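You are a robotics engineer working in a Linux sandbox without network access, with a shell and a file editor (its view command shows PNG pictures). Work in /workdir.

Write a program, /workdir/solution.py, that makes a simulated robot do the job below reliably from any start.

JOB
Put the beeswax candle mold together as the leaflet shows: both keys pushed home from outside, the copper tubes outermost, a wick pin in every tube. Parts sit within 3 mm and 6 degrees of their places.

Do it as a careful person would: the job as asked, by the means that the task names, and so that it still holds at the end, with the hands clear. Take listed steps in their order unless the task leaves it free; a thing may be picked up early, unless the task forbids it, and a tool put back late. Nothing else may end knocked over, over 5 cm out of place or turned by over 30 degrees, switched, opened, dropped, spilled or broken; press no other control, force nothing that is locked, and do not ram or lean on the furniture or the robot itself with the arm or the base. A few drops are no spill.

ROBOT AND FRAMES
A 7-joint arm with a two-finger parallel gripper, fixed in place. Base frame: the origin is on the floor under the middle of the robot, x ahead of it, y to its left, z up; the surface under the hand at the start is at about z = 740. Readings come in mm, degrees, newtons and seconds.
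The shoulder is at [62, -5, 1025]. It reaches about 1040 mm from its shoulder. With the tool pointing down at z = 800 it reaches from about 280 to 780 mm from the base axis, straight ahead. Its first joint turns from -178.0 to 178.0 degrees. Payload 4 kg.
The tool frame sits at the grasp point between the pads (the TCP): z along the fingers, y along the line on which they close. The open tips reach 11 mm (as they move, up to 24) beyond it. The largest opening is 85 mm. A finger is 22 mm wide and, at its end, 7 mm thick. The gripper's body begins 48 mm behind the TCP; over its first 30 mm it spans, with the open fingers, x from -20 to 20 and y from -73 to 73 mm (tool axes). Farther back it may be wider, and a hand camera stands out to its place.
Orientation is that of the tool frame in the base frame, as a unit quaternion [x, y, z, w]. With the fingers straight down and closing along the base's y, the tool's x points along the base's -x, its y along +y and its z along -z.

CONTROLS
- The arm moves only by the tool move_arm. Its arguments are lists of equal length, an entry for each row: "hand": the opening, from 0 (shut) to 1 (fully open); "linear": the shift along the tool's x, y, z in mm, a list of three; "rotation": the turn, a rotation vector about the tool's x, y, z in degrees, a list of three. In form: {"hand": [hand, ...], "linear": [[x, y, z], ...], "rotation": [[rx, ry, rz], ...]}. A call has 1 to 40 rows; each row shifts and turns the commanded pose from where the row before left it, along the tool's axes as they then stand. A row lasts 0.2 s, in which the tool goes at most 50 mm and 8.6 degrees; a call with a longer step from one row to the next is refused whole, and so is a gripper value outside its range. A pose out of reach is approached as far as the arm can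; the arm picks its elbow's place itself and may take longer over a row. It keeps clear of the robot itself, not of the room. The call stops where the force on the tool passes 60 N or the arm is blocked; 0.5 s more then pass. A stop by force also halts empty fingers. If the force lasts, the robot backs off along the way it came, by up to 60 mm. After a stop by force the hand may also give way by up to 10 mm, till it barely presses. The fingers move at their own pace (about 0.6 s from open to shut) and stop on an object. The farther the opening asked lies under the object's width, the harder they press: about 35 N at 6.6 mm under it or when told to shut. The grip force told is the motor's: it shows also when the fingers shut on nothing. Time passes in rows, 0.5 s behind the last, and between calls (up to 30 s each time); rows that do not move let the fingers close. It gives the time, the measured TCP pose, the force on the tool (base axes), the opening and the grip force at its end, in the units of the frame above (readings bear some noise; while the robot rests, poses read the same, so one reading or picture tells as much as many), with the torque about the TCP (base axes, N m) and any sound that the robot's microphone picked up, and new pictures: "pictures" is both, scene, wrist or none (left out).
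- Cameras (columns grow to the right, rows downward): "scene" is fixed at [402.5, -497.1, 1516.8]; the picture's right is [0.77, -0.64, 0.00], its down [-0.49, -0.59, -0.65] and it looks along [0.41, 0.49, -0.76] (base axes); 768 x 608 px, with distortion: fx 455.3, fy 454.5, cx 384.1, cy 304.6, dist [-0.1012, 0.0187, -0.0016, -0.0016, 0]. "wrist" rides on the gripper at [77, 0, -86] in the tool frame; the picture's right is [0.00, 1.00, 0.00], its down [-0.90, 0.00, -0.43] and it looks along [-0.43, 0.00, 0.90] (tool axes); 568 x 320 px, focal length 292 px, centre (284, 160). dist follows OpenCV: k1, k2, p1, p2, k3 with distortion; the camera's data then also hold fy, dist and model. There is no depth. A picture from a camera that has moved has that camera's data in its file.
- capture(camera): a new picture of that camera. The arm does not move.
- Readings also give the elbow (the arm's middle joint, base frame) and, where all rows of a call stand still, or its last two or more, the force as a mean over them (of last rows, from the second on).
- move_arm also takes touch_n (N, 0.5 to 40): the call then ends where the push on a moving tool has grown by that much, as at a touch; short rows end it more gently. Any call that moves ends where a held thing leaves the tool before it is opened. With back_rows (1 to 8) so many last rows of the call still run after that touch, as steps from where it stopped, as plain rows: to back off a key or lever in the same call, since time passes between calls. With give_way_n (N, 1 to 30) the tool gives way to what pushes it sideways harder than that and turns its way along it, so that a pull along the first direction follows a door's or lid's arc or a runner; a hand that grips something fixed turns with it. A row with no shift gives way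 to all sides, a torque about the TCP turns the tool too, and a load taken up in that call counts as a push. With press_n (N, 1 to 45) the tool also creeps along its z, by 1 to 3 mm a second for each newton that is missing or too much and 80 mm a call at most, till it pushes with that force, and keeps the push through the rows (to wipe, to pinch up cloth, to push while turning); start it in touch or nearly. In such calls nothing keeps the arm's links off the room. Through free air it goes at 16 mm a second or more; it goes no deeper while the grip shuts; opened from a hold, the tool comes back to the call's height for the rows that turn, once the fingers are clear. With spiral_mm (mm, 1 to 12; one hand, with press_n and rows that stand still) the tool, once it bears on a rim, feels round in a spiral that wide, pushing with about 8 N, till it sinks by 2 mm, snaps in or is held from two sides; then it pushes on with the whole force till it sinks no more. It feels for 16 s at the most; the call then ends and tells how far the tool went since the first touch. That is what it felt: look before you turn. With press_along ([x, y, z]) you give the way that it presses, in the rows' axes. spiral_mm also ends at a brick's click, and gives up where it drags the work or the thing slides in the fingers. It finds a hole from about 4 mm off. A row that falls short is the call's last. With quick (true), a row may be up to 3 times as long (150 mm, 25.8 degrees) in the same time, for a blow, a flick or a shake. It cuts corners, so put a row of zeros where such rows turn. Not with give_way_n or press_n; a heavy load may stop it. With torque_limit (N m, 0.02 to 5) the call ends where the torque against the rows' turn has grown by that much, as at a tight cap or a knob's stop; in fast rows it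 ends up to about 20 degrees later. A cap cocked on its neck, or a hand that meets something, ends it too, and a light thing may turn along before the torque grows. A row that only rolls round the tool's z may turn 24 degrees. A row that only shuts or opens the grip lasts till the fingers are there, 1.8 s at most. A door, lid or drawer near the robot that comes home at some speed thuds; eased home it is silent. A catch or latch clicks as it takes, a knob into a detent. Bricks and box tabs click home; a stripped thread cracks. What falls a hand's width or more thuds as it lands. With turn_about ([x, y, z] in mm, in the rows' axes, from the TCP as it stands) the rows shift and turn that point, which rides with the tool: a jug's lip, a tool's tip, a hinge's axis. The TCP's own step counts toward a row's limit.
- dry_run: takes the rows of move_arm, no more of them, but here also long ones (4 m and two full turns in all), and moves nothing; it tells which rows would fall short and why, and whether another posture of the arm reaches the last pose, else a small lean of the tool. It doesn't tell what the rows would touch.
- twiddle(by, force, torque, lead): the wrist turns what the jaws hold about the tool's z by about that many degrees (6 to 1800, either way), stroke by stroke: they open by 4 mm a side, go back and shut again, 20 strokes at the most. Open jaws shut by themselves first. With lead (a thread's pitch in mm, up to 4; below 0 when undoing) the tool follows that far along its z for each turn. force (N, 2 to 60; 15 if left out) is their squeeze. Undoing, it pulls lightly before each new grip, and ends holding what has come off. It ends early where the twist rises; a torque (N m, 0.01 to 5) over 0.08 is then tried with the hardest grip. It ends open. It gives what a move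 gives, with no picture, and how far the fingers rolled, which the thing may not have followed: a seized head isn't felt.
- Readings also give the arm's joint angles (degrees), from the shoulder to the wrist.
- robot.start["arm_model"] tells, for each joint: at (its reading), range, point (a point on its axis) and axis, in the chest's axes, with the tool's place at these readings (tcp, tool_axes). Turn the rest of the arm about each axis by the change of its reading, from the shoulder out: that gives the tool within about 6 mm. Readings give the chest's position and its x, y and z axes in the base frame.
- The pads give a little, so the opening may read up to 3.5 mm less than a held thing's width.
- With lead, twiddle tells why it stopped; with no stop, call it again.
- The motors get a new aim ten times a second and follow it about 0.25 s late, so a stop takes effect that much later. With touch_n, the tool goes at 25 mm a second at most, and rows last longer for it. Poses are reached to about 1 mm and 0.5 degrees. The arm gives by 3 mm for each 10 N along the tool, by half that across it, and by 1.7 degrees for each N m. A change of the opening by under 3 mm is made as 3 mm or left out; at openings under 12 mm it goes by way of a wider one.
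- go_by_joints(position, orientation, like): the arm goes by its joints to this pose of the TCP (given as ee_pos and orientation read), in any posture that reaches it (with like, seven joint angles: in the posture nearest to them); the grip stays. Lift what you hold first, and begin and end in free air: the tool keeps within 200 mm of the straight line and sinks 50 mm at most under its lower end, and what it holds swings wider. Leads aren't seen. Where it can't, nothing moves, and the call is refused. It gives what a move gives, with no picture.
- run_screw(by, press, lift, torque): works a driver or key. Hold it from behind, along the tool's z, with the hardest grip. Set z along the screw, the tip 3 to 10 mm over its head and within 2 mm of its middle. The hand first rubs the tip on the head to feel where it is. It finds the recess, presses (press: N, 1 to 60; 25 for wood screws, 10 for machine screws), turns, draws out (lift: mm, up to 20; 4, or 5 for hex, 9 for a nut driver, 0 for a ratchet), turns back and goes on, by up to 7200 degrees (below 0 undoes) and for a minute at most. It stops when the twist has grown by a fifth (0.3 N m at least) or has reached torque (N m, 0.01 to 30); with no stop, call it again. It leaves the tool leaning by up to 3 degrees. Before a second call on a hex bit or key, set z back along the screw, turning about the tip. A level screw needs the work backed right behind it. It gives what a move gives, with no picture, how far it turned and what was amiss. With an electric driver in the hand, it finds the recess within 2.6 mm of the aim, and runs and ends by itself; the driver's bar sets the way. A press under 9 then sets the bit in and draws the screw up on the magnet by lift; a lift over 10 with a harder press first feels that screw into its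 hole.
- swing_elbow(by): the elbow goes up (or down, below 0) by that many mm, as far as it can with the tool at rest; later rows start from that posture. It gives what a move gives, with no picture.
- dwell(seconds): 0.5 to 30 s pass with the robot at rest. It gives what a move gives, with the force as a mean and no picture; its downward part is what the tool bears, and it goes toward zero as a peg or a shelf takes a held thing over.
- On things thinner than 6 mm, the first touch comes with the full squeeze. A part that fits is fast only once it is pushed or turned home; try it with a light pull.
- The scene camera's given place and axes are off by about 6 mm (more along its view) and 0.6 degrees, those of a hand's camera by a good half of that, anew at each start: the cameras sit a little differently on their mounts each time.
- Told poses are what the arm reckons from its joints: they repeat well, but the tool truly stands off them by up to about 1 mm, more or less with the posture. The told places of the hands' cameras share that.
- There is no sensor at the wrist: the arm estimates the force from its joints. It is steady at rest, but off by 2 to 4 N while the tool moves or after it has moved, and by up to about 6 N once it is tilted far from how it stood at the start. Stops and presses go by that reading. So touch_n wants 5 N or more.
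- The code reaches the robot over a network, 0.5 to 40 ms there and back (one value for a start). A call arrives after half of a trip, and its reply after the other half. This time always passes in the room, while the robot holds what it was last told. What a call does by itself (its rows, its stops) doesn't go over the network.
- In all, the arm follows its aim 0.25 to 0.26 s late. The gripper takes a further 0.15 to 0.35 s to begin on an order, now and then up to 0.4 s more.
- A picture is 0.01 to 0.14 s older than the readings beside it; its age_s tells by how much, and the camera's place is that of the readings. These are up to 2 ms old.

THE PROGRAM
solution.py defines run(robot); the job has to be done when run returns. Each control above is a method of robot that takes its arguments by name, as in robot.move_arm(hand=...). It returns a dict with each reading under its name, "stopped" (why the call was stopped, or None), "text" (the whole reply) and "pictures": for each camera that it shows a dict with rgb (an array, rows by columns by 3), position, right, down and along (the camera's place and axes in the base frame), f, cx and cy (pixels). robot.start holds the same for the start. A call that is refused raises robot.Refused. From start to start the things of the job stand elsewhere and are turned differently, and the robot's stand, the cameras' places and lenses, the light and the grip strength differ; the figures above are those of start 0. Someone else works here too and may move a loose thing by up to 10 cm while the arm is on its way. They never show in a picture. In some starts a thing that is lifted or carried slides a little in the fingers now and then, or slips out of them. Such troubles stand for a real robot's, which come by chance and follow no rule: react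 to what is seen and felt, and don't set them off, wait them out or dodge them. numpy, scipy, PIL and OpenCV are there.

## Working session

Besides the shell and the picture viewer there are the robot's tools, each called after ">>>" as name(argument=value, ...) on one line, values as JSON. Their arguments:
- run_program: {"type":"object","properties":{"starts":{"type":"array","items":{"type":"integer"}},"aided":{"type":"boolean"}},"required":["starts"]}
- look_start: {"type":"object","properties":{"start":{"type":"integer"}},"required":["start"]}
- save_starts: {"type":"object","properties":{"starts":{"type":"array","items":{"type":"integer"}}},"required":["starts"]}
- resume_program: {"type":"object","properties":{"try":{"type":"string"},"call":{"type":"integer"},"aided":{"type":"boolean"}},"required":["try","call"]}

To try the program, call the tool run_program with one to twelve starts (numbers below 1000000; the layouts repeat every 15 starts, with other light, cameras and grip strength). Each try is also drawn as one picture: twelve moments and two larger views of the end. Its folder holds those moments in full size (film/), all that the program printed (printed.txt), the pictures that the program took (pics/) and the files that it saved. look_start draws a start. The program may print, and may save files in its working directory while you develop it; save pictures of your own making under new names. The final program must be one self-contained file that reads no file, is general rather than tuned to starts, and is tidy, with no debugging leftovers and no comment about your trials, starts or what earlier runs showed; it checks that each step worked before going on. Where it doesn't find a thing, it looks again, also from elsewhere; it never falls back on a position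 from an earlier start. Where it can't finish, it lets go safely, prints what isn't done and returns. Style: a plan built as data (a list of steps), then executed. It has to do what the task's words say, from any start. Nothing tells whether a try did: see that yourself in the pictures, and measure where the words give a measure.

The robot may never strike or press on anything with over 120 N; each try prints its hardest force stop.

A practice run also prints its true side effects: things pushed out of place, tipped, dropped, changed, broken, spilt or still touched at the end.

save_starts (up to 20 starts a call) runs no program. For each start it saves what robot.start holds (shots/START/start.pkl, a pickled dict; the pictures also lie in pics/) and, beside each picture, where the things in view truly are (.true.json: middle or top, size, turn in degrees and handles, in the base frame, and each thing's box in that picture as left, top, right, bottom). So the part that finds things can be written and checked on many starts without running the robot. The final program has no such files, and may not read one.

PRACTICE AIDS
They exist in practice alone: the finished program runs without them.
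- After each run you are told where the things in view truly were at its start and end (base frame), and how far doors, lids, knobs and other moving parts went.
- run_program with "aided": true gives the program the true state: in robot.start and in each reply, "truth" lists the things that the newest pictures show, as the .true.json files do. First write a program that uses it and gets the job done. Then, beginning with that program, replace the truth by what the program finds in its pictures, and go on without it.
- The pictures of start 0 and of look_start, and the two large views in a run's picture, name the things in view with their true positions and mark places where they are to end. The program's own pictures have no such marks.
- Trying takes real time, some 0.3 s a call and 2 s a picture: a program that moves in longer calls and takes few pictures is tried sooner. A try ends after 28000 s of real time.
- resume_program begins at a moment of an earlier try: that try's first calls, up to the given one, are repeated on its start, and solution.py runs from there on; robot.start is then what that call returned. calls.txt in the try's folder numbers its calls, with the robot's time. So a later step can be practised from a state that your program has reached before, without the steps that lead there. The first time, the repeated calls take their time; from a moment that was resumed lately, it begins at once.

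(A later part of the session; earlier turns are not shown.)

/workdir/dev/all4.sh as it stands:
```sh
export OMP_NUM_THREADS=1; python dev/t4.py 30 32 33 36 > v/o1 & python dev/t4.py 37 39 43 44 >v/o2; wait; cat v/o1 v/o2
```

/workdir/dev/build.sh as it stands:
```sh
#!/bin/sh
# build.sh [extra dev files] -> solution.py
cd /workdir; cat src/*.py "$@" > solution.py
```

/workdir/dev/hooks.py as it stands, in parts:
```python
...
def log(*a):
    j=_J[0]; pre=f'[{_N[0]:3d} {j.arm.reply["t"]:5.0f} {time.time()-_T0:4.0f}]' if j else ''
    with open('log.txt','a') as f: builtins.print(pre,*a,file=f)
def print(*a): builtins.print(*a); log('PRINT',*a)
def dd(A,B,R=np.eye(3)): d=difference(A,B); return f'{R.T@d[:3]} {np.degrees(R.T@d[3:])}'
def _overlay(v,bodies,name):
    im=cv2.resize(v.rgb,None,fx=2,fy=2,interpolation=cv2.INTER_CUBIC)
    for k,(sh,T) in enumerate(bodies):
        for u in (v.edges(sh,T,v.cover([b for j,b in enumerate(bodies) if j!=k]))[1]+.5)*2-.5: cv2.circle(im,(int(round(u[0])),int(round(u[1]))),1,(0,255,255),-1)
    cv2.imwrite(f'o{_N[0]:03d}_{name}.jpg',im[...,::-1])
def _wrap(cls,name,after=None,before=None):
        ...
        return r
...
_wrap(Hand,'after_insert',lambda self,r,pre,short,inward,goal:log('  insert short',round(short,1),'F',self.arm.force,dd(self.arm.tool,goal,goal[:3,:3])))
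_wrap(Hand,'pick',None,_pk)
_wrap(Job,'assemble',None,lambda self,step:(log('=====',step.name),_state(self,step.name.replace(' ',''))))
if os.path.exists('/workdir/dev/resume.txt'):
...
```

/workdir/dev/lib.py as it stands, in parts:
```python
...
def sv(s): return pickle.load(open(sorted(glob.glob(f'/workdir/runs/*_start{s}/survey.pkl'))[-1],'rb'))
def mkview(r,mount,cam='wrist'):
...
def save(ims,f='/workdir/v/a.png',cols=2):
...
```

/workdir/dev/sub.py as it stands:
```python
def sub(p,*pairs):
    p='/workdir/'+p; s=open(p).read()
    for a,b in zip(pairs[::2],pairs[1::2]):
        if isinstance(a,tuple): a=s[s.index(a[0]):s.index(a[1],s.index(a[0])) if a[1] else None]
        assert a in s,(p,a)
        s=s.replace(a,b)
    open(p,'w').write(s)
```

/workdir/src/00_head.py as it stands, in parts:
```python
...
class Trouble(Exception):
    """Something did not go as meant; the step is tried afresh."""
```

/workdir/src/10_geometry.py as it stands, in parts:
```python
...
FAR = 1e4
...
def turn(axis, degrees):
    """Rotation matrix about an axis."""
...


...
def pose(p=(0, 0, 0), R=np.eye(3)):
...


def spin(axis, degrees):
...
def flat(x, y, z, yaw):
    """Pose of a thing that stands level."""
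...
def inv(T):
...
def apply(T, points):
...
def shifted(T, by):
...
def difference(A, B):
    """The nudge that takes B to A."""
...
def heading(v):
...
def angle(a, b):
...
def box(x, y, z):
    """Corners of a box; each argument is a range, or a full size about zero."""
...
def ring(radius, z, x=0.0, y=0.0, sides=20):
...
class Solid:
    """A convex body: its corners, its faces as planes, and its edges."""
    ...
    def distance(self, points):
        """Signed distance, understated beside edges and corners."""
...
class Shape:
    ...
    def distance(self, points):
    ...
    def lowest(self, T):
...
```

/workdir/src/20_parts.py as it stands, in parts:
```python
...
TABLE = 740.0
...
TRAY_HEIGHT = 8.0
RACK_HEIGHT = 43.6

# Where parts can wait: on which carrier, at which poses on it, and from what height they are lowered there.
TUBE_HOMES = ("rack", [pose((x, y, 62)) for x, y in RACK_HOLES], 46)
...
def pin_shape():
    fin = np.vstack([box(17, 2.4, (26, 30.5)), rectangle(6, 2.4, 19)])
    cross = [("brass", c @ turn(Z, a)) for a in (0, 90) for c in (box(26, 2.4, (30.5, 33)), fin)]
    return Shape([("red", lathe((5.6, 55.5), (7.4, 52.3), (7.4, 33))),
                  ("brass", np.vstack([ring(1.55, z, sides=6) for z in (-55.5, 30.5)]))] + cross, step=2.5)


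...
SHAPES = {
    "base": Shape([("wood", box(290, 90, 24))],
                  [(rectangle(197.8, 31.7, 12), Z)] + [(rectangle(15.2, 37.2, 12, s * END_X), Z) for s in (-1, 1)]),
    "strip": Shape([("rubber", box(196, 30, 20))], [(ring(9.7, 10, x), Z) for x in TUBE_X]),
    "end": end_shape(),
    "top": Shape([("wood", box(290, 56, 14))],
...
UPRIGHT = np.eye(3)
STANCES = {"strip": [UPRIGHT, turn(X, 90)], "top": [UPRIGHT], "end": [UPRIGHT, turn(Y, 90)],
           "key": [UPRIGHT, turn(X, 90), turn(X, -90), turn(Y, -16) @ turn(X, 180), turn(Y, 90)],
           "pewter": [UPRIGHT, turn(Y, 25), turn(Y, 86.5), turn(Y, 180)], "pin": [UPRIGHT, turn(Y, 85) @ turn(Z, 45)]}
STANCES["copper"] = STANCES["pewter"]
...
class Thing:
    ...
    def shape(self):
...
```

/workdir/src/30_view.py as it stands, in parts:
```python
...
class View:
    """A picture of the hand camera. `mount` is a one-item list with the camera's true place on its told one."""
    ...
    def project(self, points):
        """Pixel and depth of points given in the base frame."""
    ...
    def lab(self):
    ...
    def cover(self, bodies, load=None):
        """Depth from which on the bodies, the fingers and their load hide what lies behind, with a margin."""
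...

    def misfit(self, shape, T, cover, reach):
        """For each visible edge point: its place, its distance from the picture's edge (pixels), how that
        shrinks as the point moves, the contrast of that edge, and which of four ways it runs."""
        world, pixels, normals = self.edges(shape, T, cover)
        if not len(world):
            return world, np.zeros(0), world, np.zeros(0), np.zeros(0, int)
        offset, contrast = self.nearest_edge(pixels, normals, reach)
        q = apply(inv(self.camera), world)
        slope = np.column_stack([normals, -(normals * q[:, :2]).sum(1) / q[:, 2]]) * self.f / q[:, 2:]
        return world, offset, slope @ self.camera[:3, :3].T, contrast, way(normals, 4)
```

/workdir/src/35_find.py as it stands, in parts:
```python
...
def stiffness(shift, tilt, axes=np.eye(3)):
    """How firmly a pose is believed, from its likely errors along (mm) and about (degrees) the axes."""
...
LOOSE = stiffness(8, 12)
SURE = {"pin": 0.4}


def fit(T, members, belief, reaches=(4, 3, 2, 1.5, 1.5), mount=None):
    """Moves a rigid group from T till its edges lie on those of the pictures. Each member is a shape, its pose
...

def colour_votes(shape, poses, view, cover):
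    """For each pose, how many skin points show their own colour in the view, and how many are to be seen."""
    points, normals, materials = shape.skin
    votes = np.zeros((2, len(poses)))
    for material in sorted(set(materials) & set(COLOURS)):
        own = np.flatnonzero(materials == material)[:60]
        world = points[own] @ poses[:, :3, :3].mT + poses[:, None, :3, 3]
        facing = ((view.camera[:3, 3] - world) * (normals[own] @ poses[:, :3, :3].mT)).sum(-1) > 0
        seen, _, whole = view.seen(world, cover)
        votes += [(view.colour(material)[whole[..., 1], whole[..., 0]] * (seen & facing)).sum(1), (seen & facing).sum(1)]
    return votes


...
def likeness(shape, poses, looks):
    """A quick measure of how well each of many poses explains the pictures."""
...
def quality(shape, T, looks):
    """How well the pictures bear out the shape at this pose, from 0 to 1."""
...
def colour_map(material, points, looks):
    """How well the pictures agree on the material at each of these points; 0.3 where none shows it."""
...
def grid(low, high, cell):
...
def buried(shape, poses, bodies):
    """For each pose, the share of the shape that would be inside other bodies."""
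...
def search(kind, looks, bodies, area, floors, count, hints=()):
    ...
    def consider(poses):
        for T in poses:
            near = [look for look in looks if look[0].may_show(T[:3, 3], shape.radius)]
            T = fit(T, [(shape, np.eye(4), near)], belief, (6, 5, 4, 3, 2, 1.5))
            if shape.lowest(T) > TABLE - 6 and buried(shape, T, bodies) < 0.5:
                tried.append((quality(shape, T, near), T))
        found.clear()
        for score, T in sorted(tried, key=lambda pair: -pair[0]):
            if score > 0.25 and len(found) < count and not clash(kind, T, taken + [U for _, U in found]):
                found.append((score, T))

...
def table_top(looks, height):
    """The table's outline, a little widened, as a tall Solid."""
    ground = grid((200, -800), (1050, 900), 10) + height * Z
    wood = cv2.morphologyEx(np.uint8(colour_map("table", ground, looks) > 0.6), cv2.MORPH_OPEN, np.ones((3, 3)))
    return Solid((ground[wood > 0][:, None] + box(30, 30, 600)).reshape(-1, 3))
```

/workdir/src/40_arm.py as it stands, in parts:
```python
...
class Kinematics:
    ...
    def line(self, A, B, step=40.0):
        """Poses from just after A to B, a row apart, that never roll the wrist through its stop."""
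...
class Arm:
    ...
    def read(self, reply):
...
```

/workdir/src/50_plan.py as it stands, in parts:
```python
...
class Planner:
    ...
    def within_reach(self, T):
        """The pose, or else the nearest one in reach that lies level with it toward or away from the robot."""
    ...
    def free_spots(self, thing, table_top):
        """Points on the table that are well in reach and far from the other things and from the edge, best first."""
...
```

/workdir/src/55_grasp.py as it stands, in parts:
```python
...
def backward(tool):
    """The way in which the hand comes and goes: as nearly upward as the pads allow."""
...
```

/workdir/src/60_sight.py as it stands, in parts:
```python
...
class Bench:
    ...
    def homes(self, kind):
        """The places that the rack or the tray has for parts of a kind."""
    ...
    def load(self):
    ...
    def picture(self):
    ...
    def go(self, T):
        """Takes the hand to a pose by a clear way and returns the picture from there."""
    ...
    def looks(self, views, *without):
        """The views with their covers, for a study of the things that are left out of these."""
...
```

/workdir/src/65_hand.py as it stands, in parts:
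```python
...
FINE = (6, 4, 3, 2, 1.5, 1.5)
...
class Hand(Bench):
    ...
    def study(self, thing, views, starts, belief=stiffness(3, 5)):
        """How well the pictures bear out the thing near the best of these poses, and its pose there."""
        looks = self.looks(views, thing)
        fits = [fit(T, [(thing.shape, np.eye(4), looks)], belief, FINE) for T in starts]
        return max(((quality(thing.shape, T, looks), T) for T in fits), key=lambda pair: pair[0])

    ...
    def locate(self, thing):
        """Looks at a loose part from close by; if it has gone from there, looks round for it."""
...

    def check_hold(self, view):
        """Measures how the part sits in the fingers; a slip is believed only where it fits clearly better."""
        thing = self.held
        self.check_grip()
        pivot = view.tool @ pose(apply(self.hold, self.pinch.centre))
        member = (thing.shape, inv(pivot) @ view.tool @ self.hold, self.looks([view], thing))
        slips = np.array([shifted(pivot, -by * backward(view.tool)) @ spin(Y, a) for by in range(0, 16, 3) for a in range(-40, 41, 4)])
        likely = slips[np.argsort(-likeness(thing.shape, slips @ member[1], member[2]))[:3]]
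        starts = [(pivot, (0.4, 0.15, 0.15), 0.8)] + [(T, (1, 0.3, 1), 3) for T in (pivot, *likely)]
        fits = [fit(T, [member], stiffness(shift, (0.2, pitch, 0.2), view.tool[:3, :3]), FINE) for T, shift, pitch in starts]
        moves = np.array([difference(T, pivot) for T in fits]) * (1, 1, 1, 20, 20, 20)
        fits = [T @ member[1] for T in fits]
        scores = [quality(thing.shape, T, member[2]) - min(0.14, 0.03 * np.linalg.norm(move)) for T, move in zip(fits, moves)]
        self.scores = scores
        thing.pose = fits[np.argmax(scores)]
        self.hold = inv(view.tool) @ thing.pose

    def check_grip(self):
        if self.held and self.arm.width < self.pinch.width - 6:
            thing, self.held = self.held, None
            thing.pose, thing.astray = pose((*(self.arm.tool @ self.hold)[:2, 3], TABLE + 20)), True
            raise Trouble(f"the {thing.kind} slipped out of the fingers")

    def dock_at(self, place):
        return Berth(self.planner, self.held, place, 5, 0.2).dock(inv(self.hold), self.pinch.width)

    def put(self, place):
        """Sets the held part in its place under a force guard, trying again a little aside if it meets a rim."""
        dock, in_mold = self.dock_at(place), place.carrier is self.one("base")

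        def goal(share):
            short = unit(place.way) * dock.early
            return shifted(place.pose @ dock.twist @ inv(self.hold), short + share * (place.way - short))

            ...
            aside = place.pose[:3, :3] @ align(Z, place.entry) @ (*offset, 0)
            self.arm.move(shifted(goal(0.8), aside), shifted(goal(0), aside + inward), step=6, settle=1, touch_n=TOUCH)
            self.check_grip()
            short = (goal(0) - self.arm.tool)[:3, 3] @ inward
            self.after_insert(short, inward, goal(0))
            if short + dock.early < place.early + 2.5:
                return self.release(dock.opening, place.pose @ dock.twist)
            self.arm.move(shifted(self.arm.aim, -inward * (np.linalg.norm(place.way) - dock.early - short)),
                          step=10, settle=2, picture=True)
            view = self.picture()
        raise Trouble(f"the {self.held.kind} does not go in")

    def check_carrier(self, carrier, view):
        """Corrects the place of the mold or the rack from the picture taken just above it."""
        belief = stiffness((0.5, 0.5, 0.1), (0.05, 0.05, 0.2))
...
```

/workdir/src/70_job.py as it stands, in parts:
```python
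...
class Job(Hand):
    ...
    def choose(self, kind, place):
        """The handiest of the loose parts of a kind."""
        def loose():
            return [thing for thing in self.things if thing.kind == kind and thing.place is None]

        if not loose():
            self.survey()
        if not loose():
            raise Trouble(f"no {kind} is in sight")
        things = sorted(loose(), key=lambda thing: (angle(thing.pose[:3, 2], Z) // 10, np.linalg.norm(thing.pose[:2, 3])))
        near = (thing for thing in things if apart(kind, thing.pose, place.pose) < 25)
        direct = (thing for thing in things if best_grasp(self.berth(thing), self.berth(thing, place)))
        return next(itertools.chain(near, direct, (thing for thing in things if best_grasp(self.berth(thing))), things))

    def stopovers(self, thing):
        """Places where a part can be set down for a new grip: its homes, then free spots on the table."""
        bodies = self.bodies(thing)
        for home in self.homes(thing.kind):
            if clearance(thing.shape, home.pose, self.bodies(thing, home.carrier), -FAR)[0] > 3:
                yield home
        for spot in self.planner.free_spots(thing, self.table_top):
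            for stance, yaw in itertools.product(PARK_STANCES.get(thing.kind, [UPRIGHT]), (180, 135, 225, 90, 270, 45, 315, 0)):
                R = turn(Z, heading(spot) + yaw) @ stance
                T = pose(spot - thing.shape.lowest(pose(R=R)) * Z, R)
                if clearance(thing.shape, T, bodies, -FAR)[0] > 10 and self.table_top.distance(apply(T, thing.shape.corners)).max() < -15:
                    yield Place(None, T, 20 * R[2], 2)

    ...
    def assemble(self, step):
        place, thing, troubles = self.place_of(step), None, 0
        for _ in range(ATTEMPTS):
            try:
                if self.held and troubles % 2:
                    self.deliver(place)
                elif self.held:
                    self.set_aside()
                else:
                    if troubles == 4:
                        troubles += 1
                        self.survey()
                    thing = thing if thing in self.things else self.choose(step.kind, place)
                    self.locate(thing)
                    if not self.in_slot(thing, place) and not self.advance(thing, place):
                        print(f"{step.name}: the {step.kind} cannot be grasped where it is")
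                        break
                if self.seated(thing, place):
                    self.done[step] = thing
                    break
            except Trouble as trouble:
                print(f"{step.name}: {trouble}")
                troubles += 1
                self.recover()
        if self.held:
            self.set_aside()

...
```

View /workdir/v/a.png

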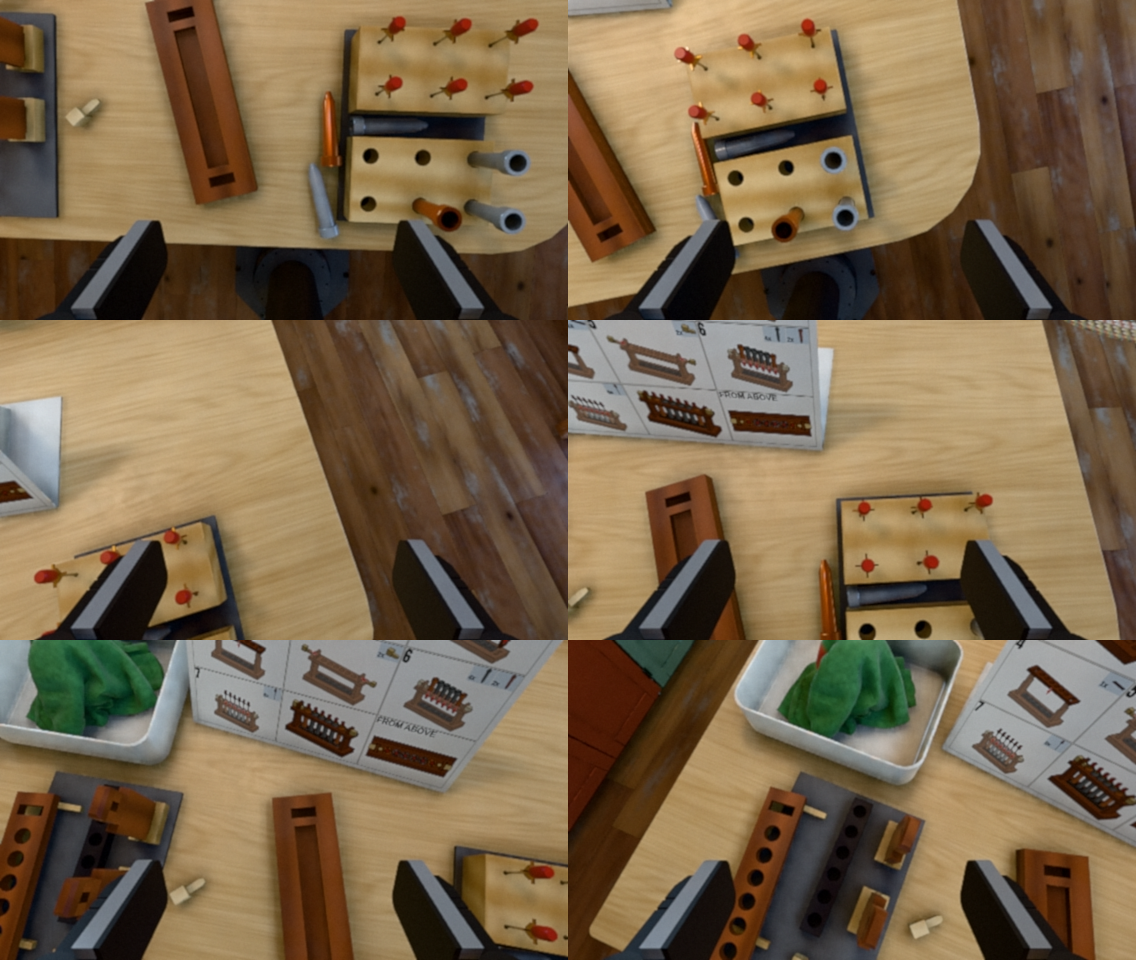

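```bash
cd /workdir
python - <<'E'
exec(open('dev/sub.py').read())
sub('src/20_parts.py',
'''                  ("brass", np.vstack([ring(1.55, z, sides=6) for z in (-55.5, 30.5)]))] + cross, step=2.5)''',
'''                  ("steel", np.vstack([ring(1.55, z, sides=12) for z in (ROD_TIP[2], 30.5)]))] + cross, step=2.5)''',
'''RACK_HEIGHT = 43.6
''','''RACK_HEIGHT = 43.6
KNOB, ROD_TIP = 45 * Z, -55.5 * Z
''',
'''"pin": [UPRIGHT, turn(Y, 85) @ turn(Z, 45)]}''','''"pin": [UPRIGHT, turn(Y, 98) @ turn(Z, 45)]}''')
sub('src/35_find.py',
'''def colour_votes(''','''def fit_part(kind, T, looks, belief, reaches):
    """Fits a single part. A pin that is about upright stands in a hole, and is kept quite upright."""
    if kind == "pin" and angle(T[:3, 2], Z) < 12:
        T = flat(*(apply(T, KNOB) - KNOB), heading(T[:3, 0]))
        belief = belief + stiffness(FAR, (0.01, 0.01, 1))
    return fit(T, [(SHAPES[kind], np.eye(4), looks)], belief, reaches)


def colour_votes(''',
'''            T = fit(T, [(shape, np.eye(4), near)], belief, (6, 5, 4, 3, 2, 1.5))
            if shape.lowest(T) > TABLE - 6 and buried(shape, T, bodies) < 0.5:''',
'''            T = fit_part(kind, T, near, belief, (6, 5, 4, 3, 2, 1.5))
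            in_range = kind not in STANCES or np.linalg.norm(T[:2, 3]) < RANGE
            if in_range and shape.lowest(T) > TABLE - 6 and buried(shape, T, bodies) < 0.5:''',
'''SURE = {"pin": 0.4}
''','''SURE = {"pin": 0.45}
RANGE = 950.0
''',
'''    return Solid((ground[wood > 0][:, None] + box(30, 30, 600)).reshape(-1, 3))''',
'''    patches = cv2.connectedComponents(cv2.dilate(wood, np.ones((3, 3))))[1]
    largest = patches == np.bincount(patches[wood > 0], minlength=1).argmax()
    return Solid((ground[largest & (wood > 0)][:, None] + box(30, 30, 600)).reshape(-1, 3))''')
sub('src/30_view.py',
'''    def misfit(self''','''    def ridge_end(self, start, way):
        """The last row of a thin upright line that runs from a pixel down (1) or up (-1) over a plain ground."""
        rows = np.arange(round(start[1]), self.size[1] if way > 0 else -1, way)
        band = self.lab[rows, round(start[0]) - 11:round(start[0]) + 12]
        left, middle, right = band[:, :-12], band[:, 6:-6], band[:, 12:]
        ridge = np.linalg.norm(middle - (left + right) / 2, axis=2) - np.linalg.norm(left - right, axis=2) / 2
        return rows[np.argmax(np.cumsum(np.minimum(ridge.max(1), 6) - 2.5))]

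    def misfit(self''')
sub('src/65_hand.py',
'''        fits = [fit(T, [(thing.shape, np.eye(4), looks)], belief, FINE) for T in starts]''',
'''        fits = [fit_part(thing.kind, T, looks, belief, FINE) for T in starts]''',
('''    def check_hold(self, view):''','''    def check_grip(self):'''),
'''    def check_hold(self, view):
        """Measures how the part sits in the fingers; a slip is believed only where it fits clearly better.
        A pin's pitch is left alone, for its rod mirrors the things round it."""
        thing, pitches = self.held, self.held.kind != "pin"
        self.check_grip()
        pivot = view.tool @ pose(apply(self.hold, self.pinch.centre))
        member = (thing.shape, inv(pivot) @ view.tool @ self.hold, self.looks([view], thing))
        starts = [(pivot, (0.4, 0.15, 0.15), 0.8) if pitches else (pivot, (0.05, 0.15, 0.15), 0.01)]
        if pitches:
            slips = np.array([shifted(pivot, -by * backward(view.tool)) @ spin(Y, a)
                              for by in range(0, 16, 3) for a in range(-40, 41, 4)])
            likely = slips[np.argsort(-likeness(thing.shape, slips @ member[1], member[2]))[:3]]
            starts += [(T, (1, 0.3, 1), 3) for T in (pivot, *likely)]
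        fits = [fit(T, [member], stiffness(shift, (0.2, pitch, 0.2), view.tool[:3, :3]), FINE) for T, shift, pitch in starts]
        moves = np.array([difference(T, pivot) for T in fits]) * (1, 1, 1, 20, 20, 20)
        fits = [T @ member[1] for T in fits]
        scores = [quality(thing.shape, T, member[2]) - min(0.14, 0.03 * np.linalg.norm(move)) for T, move in zip(fits, moves)]
        self.scores = scores
        thing.pose = fits[np.argmax(scores)]
        self.hold = inv(view.tool) @ thing.pose

    def check_rod(self):
        """Measures the held pin's pitch from where its rod is seen to end against the bare table."""
        spot = self.planner.free_spots(self.held, self.table_top)[0]
        view = self.go(self.planner.within_reach(shifted(self.arm.aim, spot + 40 * Z - apply(self.arm.aim @ self.hold, ROD_TIP))))
        pivot = pose(apply(self.hold, KNOB))
        holds = [pivot @ spin(Y, a) @ inv(pivot) @ self.hold for a in sorted(np.arange(-45, 45, 0.5), key=abs)]
        knob, *tips = view.project(apply(view.tool, [pivot[:3, 3]] + [apply(hold, ROD_TIP) for hold in holds]))[0]
        way = 1 if tips[0][1] > knob[1] + 30 else -1
        end = view.ridge_end(knob + (0, 25 * way), way)
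        self.hold = holds[np.argmin(np.abs(np.clip(np.round(tips)[:, 1], 0, view.size[1] - 1) - end))]

''',
'''                          step=10, settle=2, picture=True)
            view = self.picture()
''','''                          step=10, settle=2, picture=True)
            view = self.picture()
            if self.held.kind == "pin":
                self.check_rod()
                view = self.view
''')
sub('src/70_job.py',
'''        for home in self.homes(thing.kind):''','''        for home in self.homes(thing.kind) if thing.kind != "pin" else []:''',
'''        if not loose():
            raise Trouble(f"no {kind} is in sight")
''','''        if not loose():
            return None
''',
'''                    self.locate(thing)
''','''                    if not thing:
                        print(f"{step.name}: no {step.kind} is in sight")
                        break
                    self.locate(thing)
''',
'''"""The handiest of the loose parts of a kind."""''','''"""The handiest of the loose parts of a kind, or None."""''')
E
cat > dev/p2.py <<'E'
exec(open('/workdir/dev/lib.py').read())
import json
ims=[]
for s,n in [(47,335),(47,343),(47,351),(47,431),(47,504),(47,513),(59,315),(59,381),(59,389),(59,560),(59,570),(59,493)]:
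    f=f'runs/016_start{s}/pics/{n}_wrist.png'; j=json.load(open(f[:-3]+'json')); j['rgb']=np.array(Image.open(f).convert('RGB'))
    v=View(j,np.eye(4),85,[np.eye(4)]); e=v.ridge_end(np.array([283.5,213-25]),-1)
    im=cv2.resize(v.rgb[70:260,262:306],None,fx=3,fy=3,interpolation=cv2.INTER_CUBIC); y=int((e-70+.5)*3); cv2.line(im,(0,y),(40,y),(0,255,255),1); ims.append(im)
save(ims,cols=12)
E
python dev/p2.py; sed -n 100,197p src/10_geometry.py
```

```text
class Solid:
    """A convex body: its corners, its faces as planes, and its edges."""

    def __init__(self, corners):
        hull = ConvexHull(corners)
        self.corners = hull.points[hull.vertices]
        planes = hull.equations[np.unique(hull.equations.round(4) + 0.0, axis=0, return_index=True)[1]]
        self.normals, self.offsets = planes[:, :3], planes[:, 3]
        self.centre = (self.corners.min(0) + self.corners.max(0)) / 2
        self.radius = np.linalg.norm(self.corners - self.centre, axis=1).max()
        self.facets = [(hull.points[s], e[:3]) for s, e in zip(hull.simplices, hull.equations)]
        self.edges = []
        for i, (simplex, neighbours) in enumerate(zip(hull.simplices, hull.neighbors)):
            for k, j in enumerate(neighbours):
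                n1, n2 = hull.equations[i, :3], hull.equations[j, :3]
                if j > i and n1 @ n2 < 0.9999:
                    self.edges.append((*hull.points[np.delete(simplex, k)], n1, n2))

    def distance(self, points):
        """Signed distance, understated beside edges and corners."""
        return (points @ self.normals.T + self.offsets).max(-1)

    def hides(self, points, eye):
        """Which of the points lie behind this body as seen from the eye."""
        at_point = points @ self.normals.T + self.offsets + 0.25
        at_eye = self.normals @ eye + self.offsets + 0.25
        with np.errstate(divide="ignore", invalid="ignore"):
            cut = at_point / (at_point - at_eye)
        enter = np.where(at_point > 0, np.where(at_eye > 0, 2.0, cut), 0.0).max(1)
        leave = np.where((at_eye > 0) & (at_point <= 0), cut, 1.0).min(1)
        return enter < leave


class Shape:
    """Convex pieces, each with a material, and the rims of their holes (corners, normal of the face)."""

    def __init__(self, pieces, rims=(), step=4.0):
        self.solids = [Solid(corners) for _, corners in pieces]
        self.materials = [material for material, _ in pieces]
        self.corners = np.vstack([s.corners for s in self.solids])
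        self.radius = np.linalg.norm(self.corners, axis=1).max()
        self.rims = [(np.asarray(corners, float), np.asarray(normal, float)) for corners, normal in rims]
        self.step = step

    def distance(self, points):
        return np.min([s.distance(points) for s in self.solids], axis=0)

    def lowest(self, T):
        return apply(T, self.corners)[:, 2].min()

    @cached_property
    def outline(self):
        """Points along all edges: place, tangent, the normals on both sides, and whether it is a crease."""
        rows = []
        edges = [(e, s) for s in self.solids for e in s.edges]
        edges += [((a, b, n, n), None) for c, n in self.rims for a, b in zip(c, np.roll(c, -1, 0))]
        for (a, b, n1, n2), solid in edges:
            count = max(1, int(np.linalg.norm(b - a) / self.step))
            points = a + np.outer((np.arange(count) + 0.5) / count, b - a)
            others = [s for s in self.solids if s is not solid]
            covered = np.zeros(count, int)
            if solid is not None and others:
                probes = points + 0.3 * unit([n1 + n2, n1 - n2, n2 - n1])[:, None]
                covered = (np.min([s.distance(probes) for s in others], axis=0) < 0).sum(0)
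            crease = solid is None or n1 @ n2 < 0.8
            rows += [np.r_[p, unit(b - a), n1, n2, crease] for p in points[covered == 0]]
            for p in points[(covered == 2) & crease]:
                buried = min(s.distance(p + 0.3 * unit(n1 - n2)) for s in others) < 0
                side, floor = (n2, -n1) if buried else (n1, -n2)
                rows.append(np.r_[p, unit(b - a), side, floor, True])
        rows = np.array(rows)
        return rows[:, :3], rows[:, 3:6], rows[:, 6:9], rows[:, 9:12], rows[:, 12] > 0

    @cached_property
    def skin(self):
        """Points spread evenly over the surface, just under it: place, normal and material."""
        facets = [(c, n, m) for s, m in zip(self.solids, self.materials) for c, n in s.facets]
        corners, normals, materials = (np.array(column) for column in zip(*facets))
        area = np.linalg.norm(np.cross(corners[:, 1] - corners[:, 0], corners[:, 2] - corners[:, 0]), axis=1)
        random = np.random.default_rng(0)
        i = random.choice(len(area), 600, p=area / area.sum())
        points = np.einsum("ij,ijk->ik", random.dirichlet(np.ones(3), len(i)), corners[i])
        keep = self.distance(points + 0.3 * normals[i]) > 0
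        for rim, _ in self.rims:
            keep &= ((points < rim.min(0) - 0.5) | (points > rim.max(0) + 0.5)).any(1)
        return (points - 0.8 * normals[i])[keep], normals[i][keep], materials[i][keep]

    @cached_property
    def cloud(self):
        """Points all over the surface, about one and a half steps apart, with the corners."""
        points = []
        for corners, _ in (facet for solid in self.solids for facet in solid.facets):
            count = int(np.linalg.norm(corners - np.roll(corners, 1, 0), axis=1).max() / self.step) + 1
            i, j = np.triu_indices(count + 1)
            points.append(np.column_stack([i, j - i, count - j]) @ corners / count)
        points = np.vstack(points)
        thinned = np.unique(np.floor(points / (1.5 * self.step)), axis=0, return_index=True)[1]
        return np.vstack([self.corners, points[thinned]]).astype(np.float32)
```

View /workdir/v/a.png

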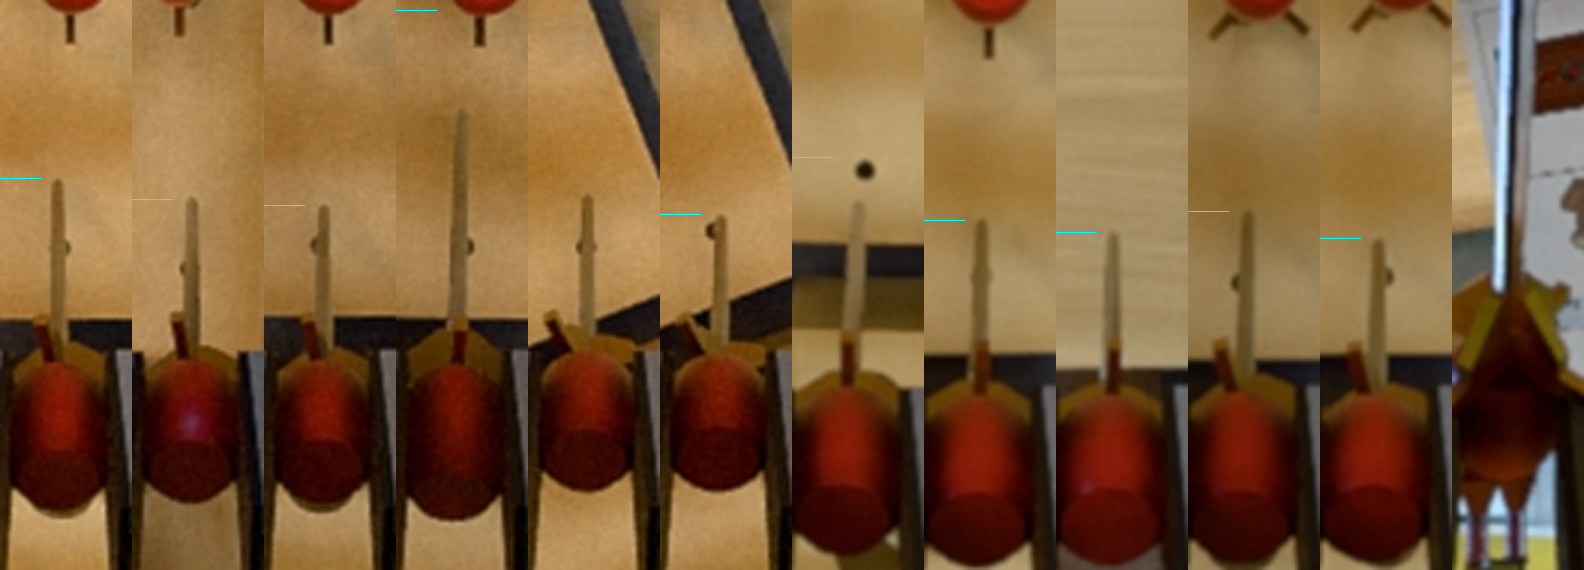

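```bash
cd /workdir; sed -i 's/np.cumsum(np.minimum(ridge.max(1), 6) - 2.5)/np.cumsum(np.minimum(ridge.max(1) - 3.5, 0.5))/' src/30_view.py; python dev/p2.py; python - <<'E'
from PIL import Image
im=Image.open('/workdir/v/a.png'); im.resize((im.width*2//3,im.height*2//3)).save('/workdir/v/a.png')
E
sh dev/all4.sh
```

```text
30 lea 68(922,111,10) pan 32(563,441,90) rac 64 top end str tra 29/628 pin 49 49 48 47 46 45 pew 79 68 68 60 cop 71 68? key 63 34/22 79
32 lea 76(877,127,2) pan 32(877,395,-152) rac 74 top end 73 73 str 75 tra 78 pin 67 66 66 65 64 63 pew 83 82 82 69 cop 84 79? key 88 76 53
33 lea 77(867,111,-2) pan 31(978,391,2) rac 65 top end 73 72 str tra 28/618 pin 63 60 60 59 58 56 pew 80 79 78 77 cop 81 79? key 78 25/275 66
36 lea 71(864,6,11) pan 33(842,297,4) rac 58 top end 65 64 str 66/33 tra pin 55 52 52 51 51 50 pew 76 70 68 55/550 cop 74? 72 key 75 64 74
37 lea 78(824,173,10) pan 36(786,479,-180) rac 79 top 32/913 end 76 72 str 90 tra 78 pin 72 72 72 71 71 70 pew 84 84 80 74 cop 83 43? key 84 79 53
39 lea 68(927,-45,-2) pan 68(884,414,180) rac 65 top 91 end 78 77 str 93 tra 88 pin 71 69 68 65 64 64 pew 84 82 81 78 cop 81 80? key 86 78 49
43 lea 70(931,98,-0) pan 32(934,399,-180) rac 70 top 55/63 end 74 74 str 91 tra 86 pin 69 68 67 66 63 58 pew 84 84 83 80 cop 85? 84 key 90 84 47
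44 lea 74(875,179,-7) pan 41(884,278,179) rac 73 top 71/32 end 79 78 str 91 tra 82 pin 71 70 69 68 68 66 pew 88 86 83 83 cop 84? 84 key 86 78 48
```

```bash
cd /workdir; python dev/p2.py; python - <<'E'
from PIL import Image
im=Image.open('/workdir/v/a.png'); im.resize((im.width*2//3,im.height*2//3)).save('/workdir/v/a.png')
E
```

```text
(no output)
```

View /workdir/v/a.png

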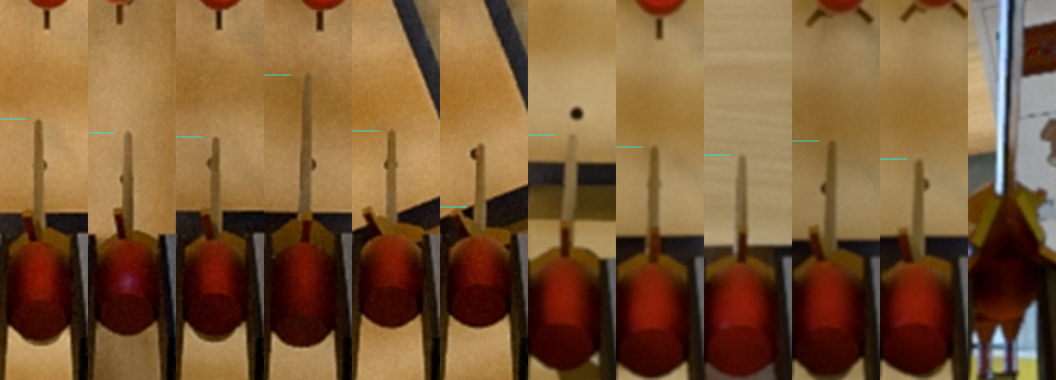

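```bash
cd /workdir; cat > dev/p3.py <<'E'
exec(open('/workdir/dev/lib.py').read())
import json
def maps(V):
    looks=[(v,v.cover([])) for v in V]; ground=grid((200,-800),(1050,900),10)+TABLE*Z
    m=colour_map('table',ground,looks); wood=cv2.morphologyEx(np.uint8(m>0.6),cv2.MORPH_OPEN,np.ones((3,3)))
    im=np.dstack([m*255,wood*255,m*0]).astype(np.uint8); S=table_top(looks,TABLE); im[...,2]=255*(S.distance(ground)<0)
    return cv2.resize(im[::-1,::-1],None,fx=2.2,fy=2.2,interpolation=cv2.INTER_NEAREST)
ims=[maps([mkview(r,[np.eye(4)]) for r in sv(s)[1:9]]) for s in (30,32,33,36,37,39,43,44)]
for s in (47,59):
    V=[]
    for f in sorted(glob.glob(f'runs/016_start{s}/pics/*_wrist.png'))[1:9]:
        j=json.load(open(f[:-3]+'json')); j['rgb']=np.array(Image.open(f).convert('RGB')); v=View(j,np.eye(4),85,[np.eye(4)])
        v.tool=v.told@inv(pose((77,0,-86),np.column_stack([(0,1,0),(-.9,0,-.43),(-.43,0,.9)]))); V.append(v)
    ims.append(maps(V))
save(ims,cols=4)
E
python dev/p3.py
```

```text
(no output)
```

View /workdir/v/a.png

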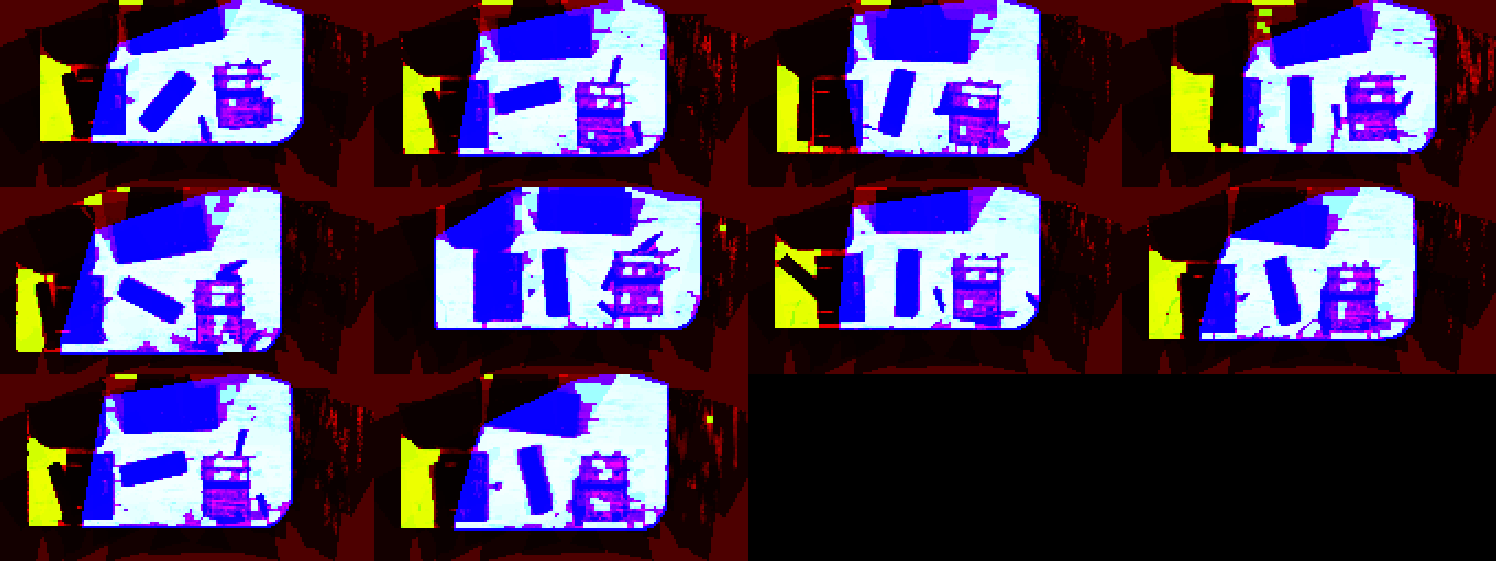

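```bash
cd /workdir; python - <<'E'
exec(open('dev/sub.py').read())
sub('src/35_find.py',
('''    wood = cv2.morphologyEx(''','''    return Solid((ground[largest'''),
'''    wood = np.uint8(colour_map("table", ground, looks) > 0.6)
    small, large = (ground[cv2.morphologyEx(wood, cv2.MORPH_OPEN, np.ones((n, n))) > 0] for n in (3, 7))
    if not len(large):
        raise Trouble("the table is not to be seen")
    points = small[np.abs(small[:, 1] - np.clip(small[:, 1], large[:, 1].min(), large[:, 1].max())) < 60]
''',
'''ground[largest & (wood > 0)][:, None]''','''points[:, None]''')
sub('src/30_view.py','''np.minimum(ridge.max(1) - 3.5, 0.5)''','''np.clip(ridge.max(1) - 3.5, -3, 0.5)''')
sub('src/65_hand.py','''(0, 25 * way)''','''(0, 38 * way)''')
E
python dev/p3.py; cp v/a.png v/b.png; sh dev/all4.sh
```

```text
30 lea 69(922,112,10) pan 71(884,513,0) rac 64 top 73 end 62 61 str 64 tra 74 pin 52 49 49 48 47 45 pew 79 68 67 61 cop 71 68? key 79 66 78
32 lea 76(877,127,2) pan 66(834,565,0) rac 74 top 93 end 73 73 str 75 tra 84 pin 67 66 66 65 64 63 pew 83 82 82 69 cop 84 79? key 88 76 45
33 lea 77(867,111,-2) pan 71(836,565,0) rac 65 top 90 end 73 72 str 82 tra 82 pin 63 60 60 59 58 56 pew 80 79 78 77 cop 81 79? key 80 75 48
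36 lea 71(864,6,11) pan 70(835,465,-180) rac 58 top 73 end 65 65 str 78 tra 77 pin 55 52 52 51 51 50 pew 76 70 68 68 cop 75? 72 key 75 64 58
37 lea 75(825,163,10) pan 67(784,614,-180) rac 79 top 85 end 77 73 str 90 tra 81 pin 72 72 72 71 71 70 pew 84 84 80 80 cop 83? 82 key 84 79 42
39 lea 68(927,-45,-2) pan 68(884,414,180) rac 65 top 91 end 78 77 str 93 tra 88 pin 71 69 68 65 64 64 pew 84 82 81 78 cop 81 80? key 86 78 48
43 lea 70(931,98,-0) pan 74(886,564,-180) rac 70 top 91 end 75 74 str 92 tra 86 pin 69 68 67 66 63 58 pew 84 84 83 80 cop 85? 84 key 90 84 40
44 lea 74(875,179,-7) pan 73(834,564,0) rac 73 top 95 end 79 78 str 91 tra 87 pin 71 70 69 68 68 66 pew 88 86 83 83 cop 84? 84 key 86 78 38
```

View /workdir/v/b.png

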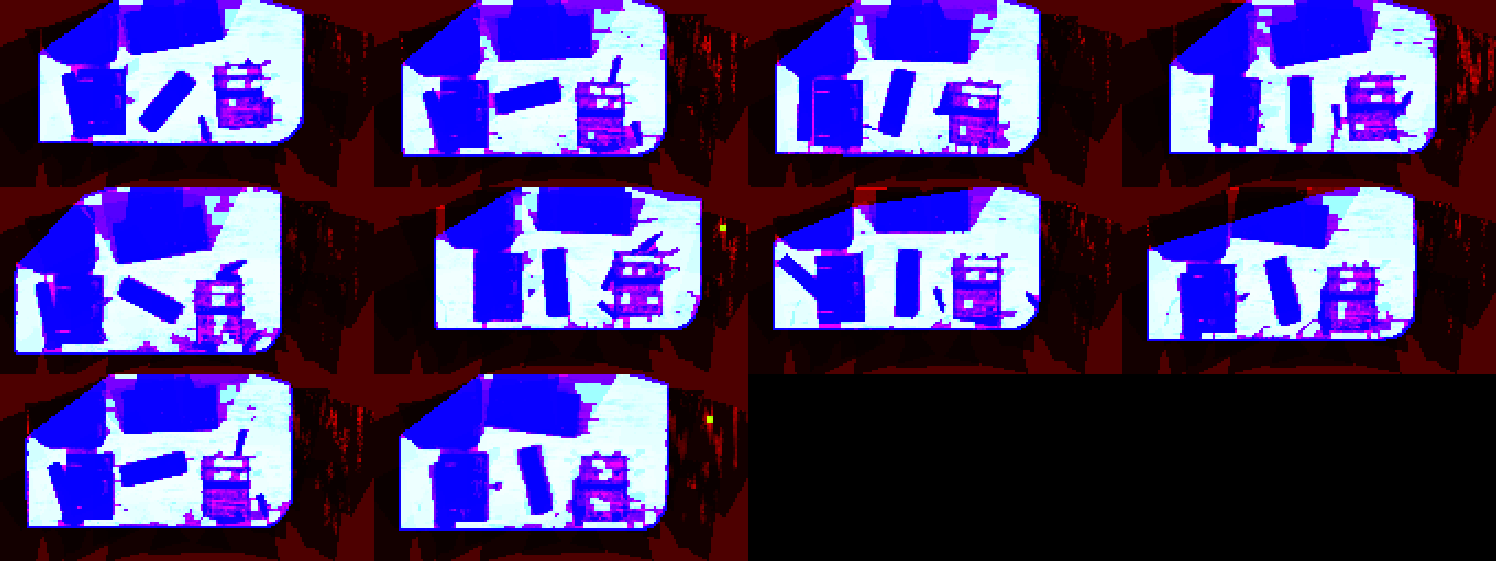

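```bash
cd /workdir; python - <<'E'
exec(open('dev/sub.py').read())
sub('dev/hooks.py',"_wrap(Hand,'pick',None,_pk)","_wrap(Hand,'pick',None,_pk)\n_wrap(Hand,'check_rod',lambda self,r,pre:(log('  ROD',dd(self.hold,pre)),_overlay(self.view,[(self.held.shape,self.view.tool@self.hold)],'rod')),lambda self:self.hold)",
"pre=f'[{_N[0]:3d} {j.arm.reply[\"t\"]:5.0f} {time.time()-_T0:4.0f}]'","pre=f'[{_N[0]:3d} {j.arm.reply[\"t\"]:4.0f} {time.time()-_T0:4.0f} {time.process_time():3.0f}]'")
E
sh dev/build.sh dev/hooks.py; ls dev/resume.txt; (for i in 1 2 3 4 5 6; do sleep 120; top -b -n1 | head -14; done > v/top.txt 2>&1 &)
```

```text
ls: cannot access 'dev/resume.txt': No such file or directory
```

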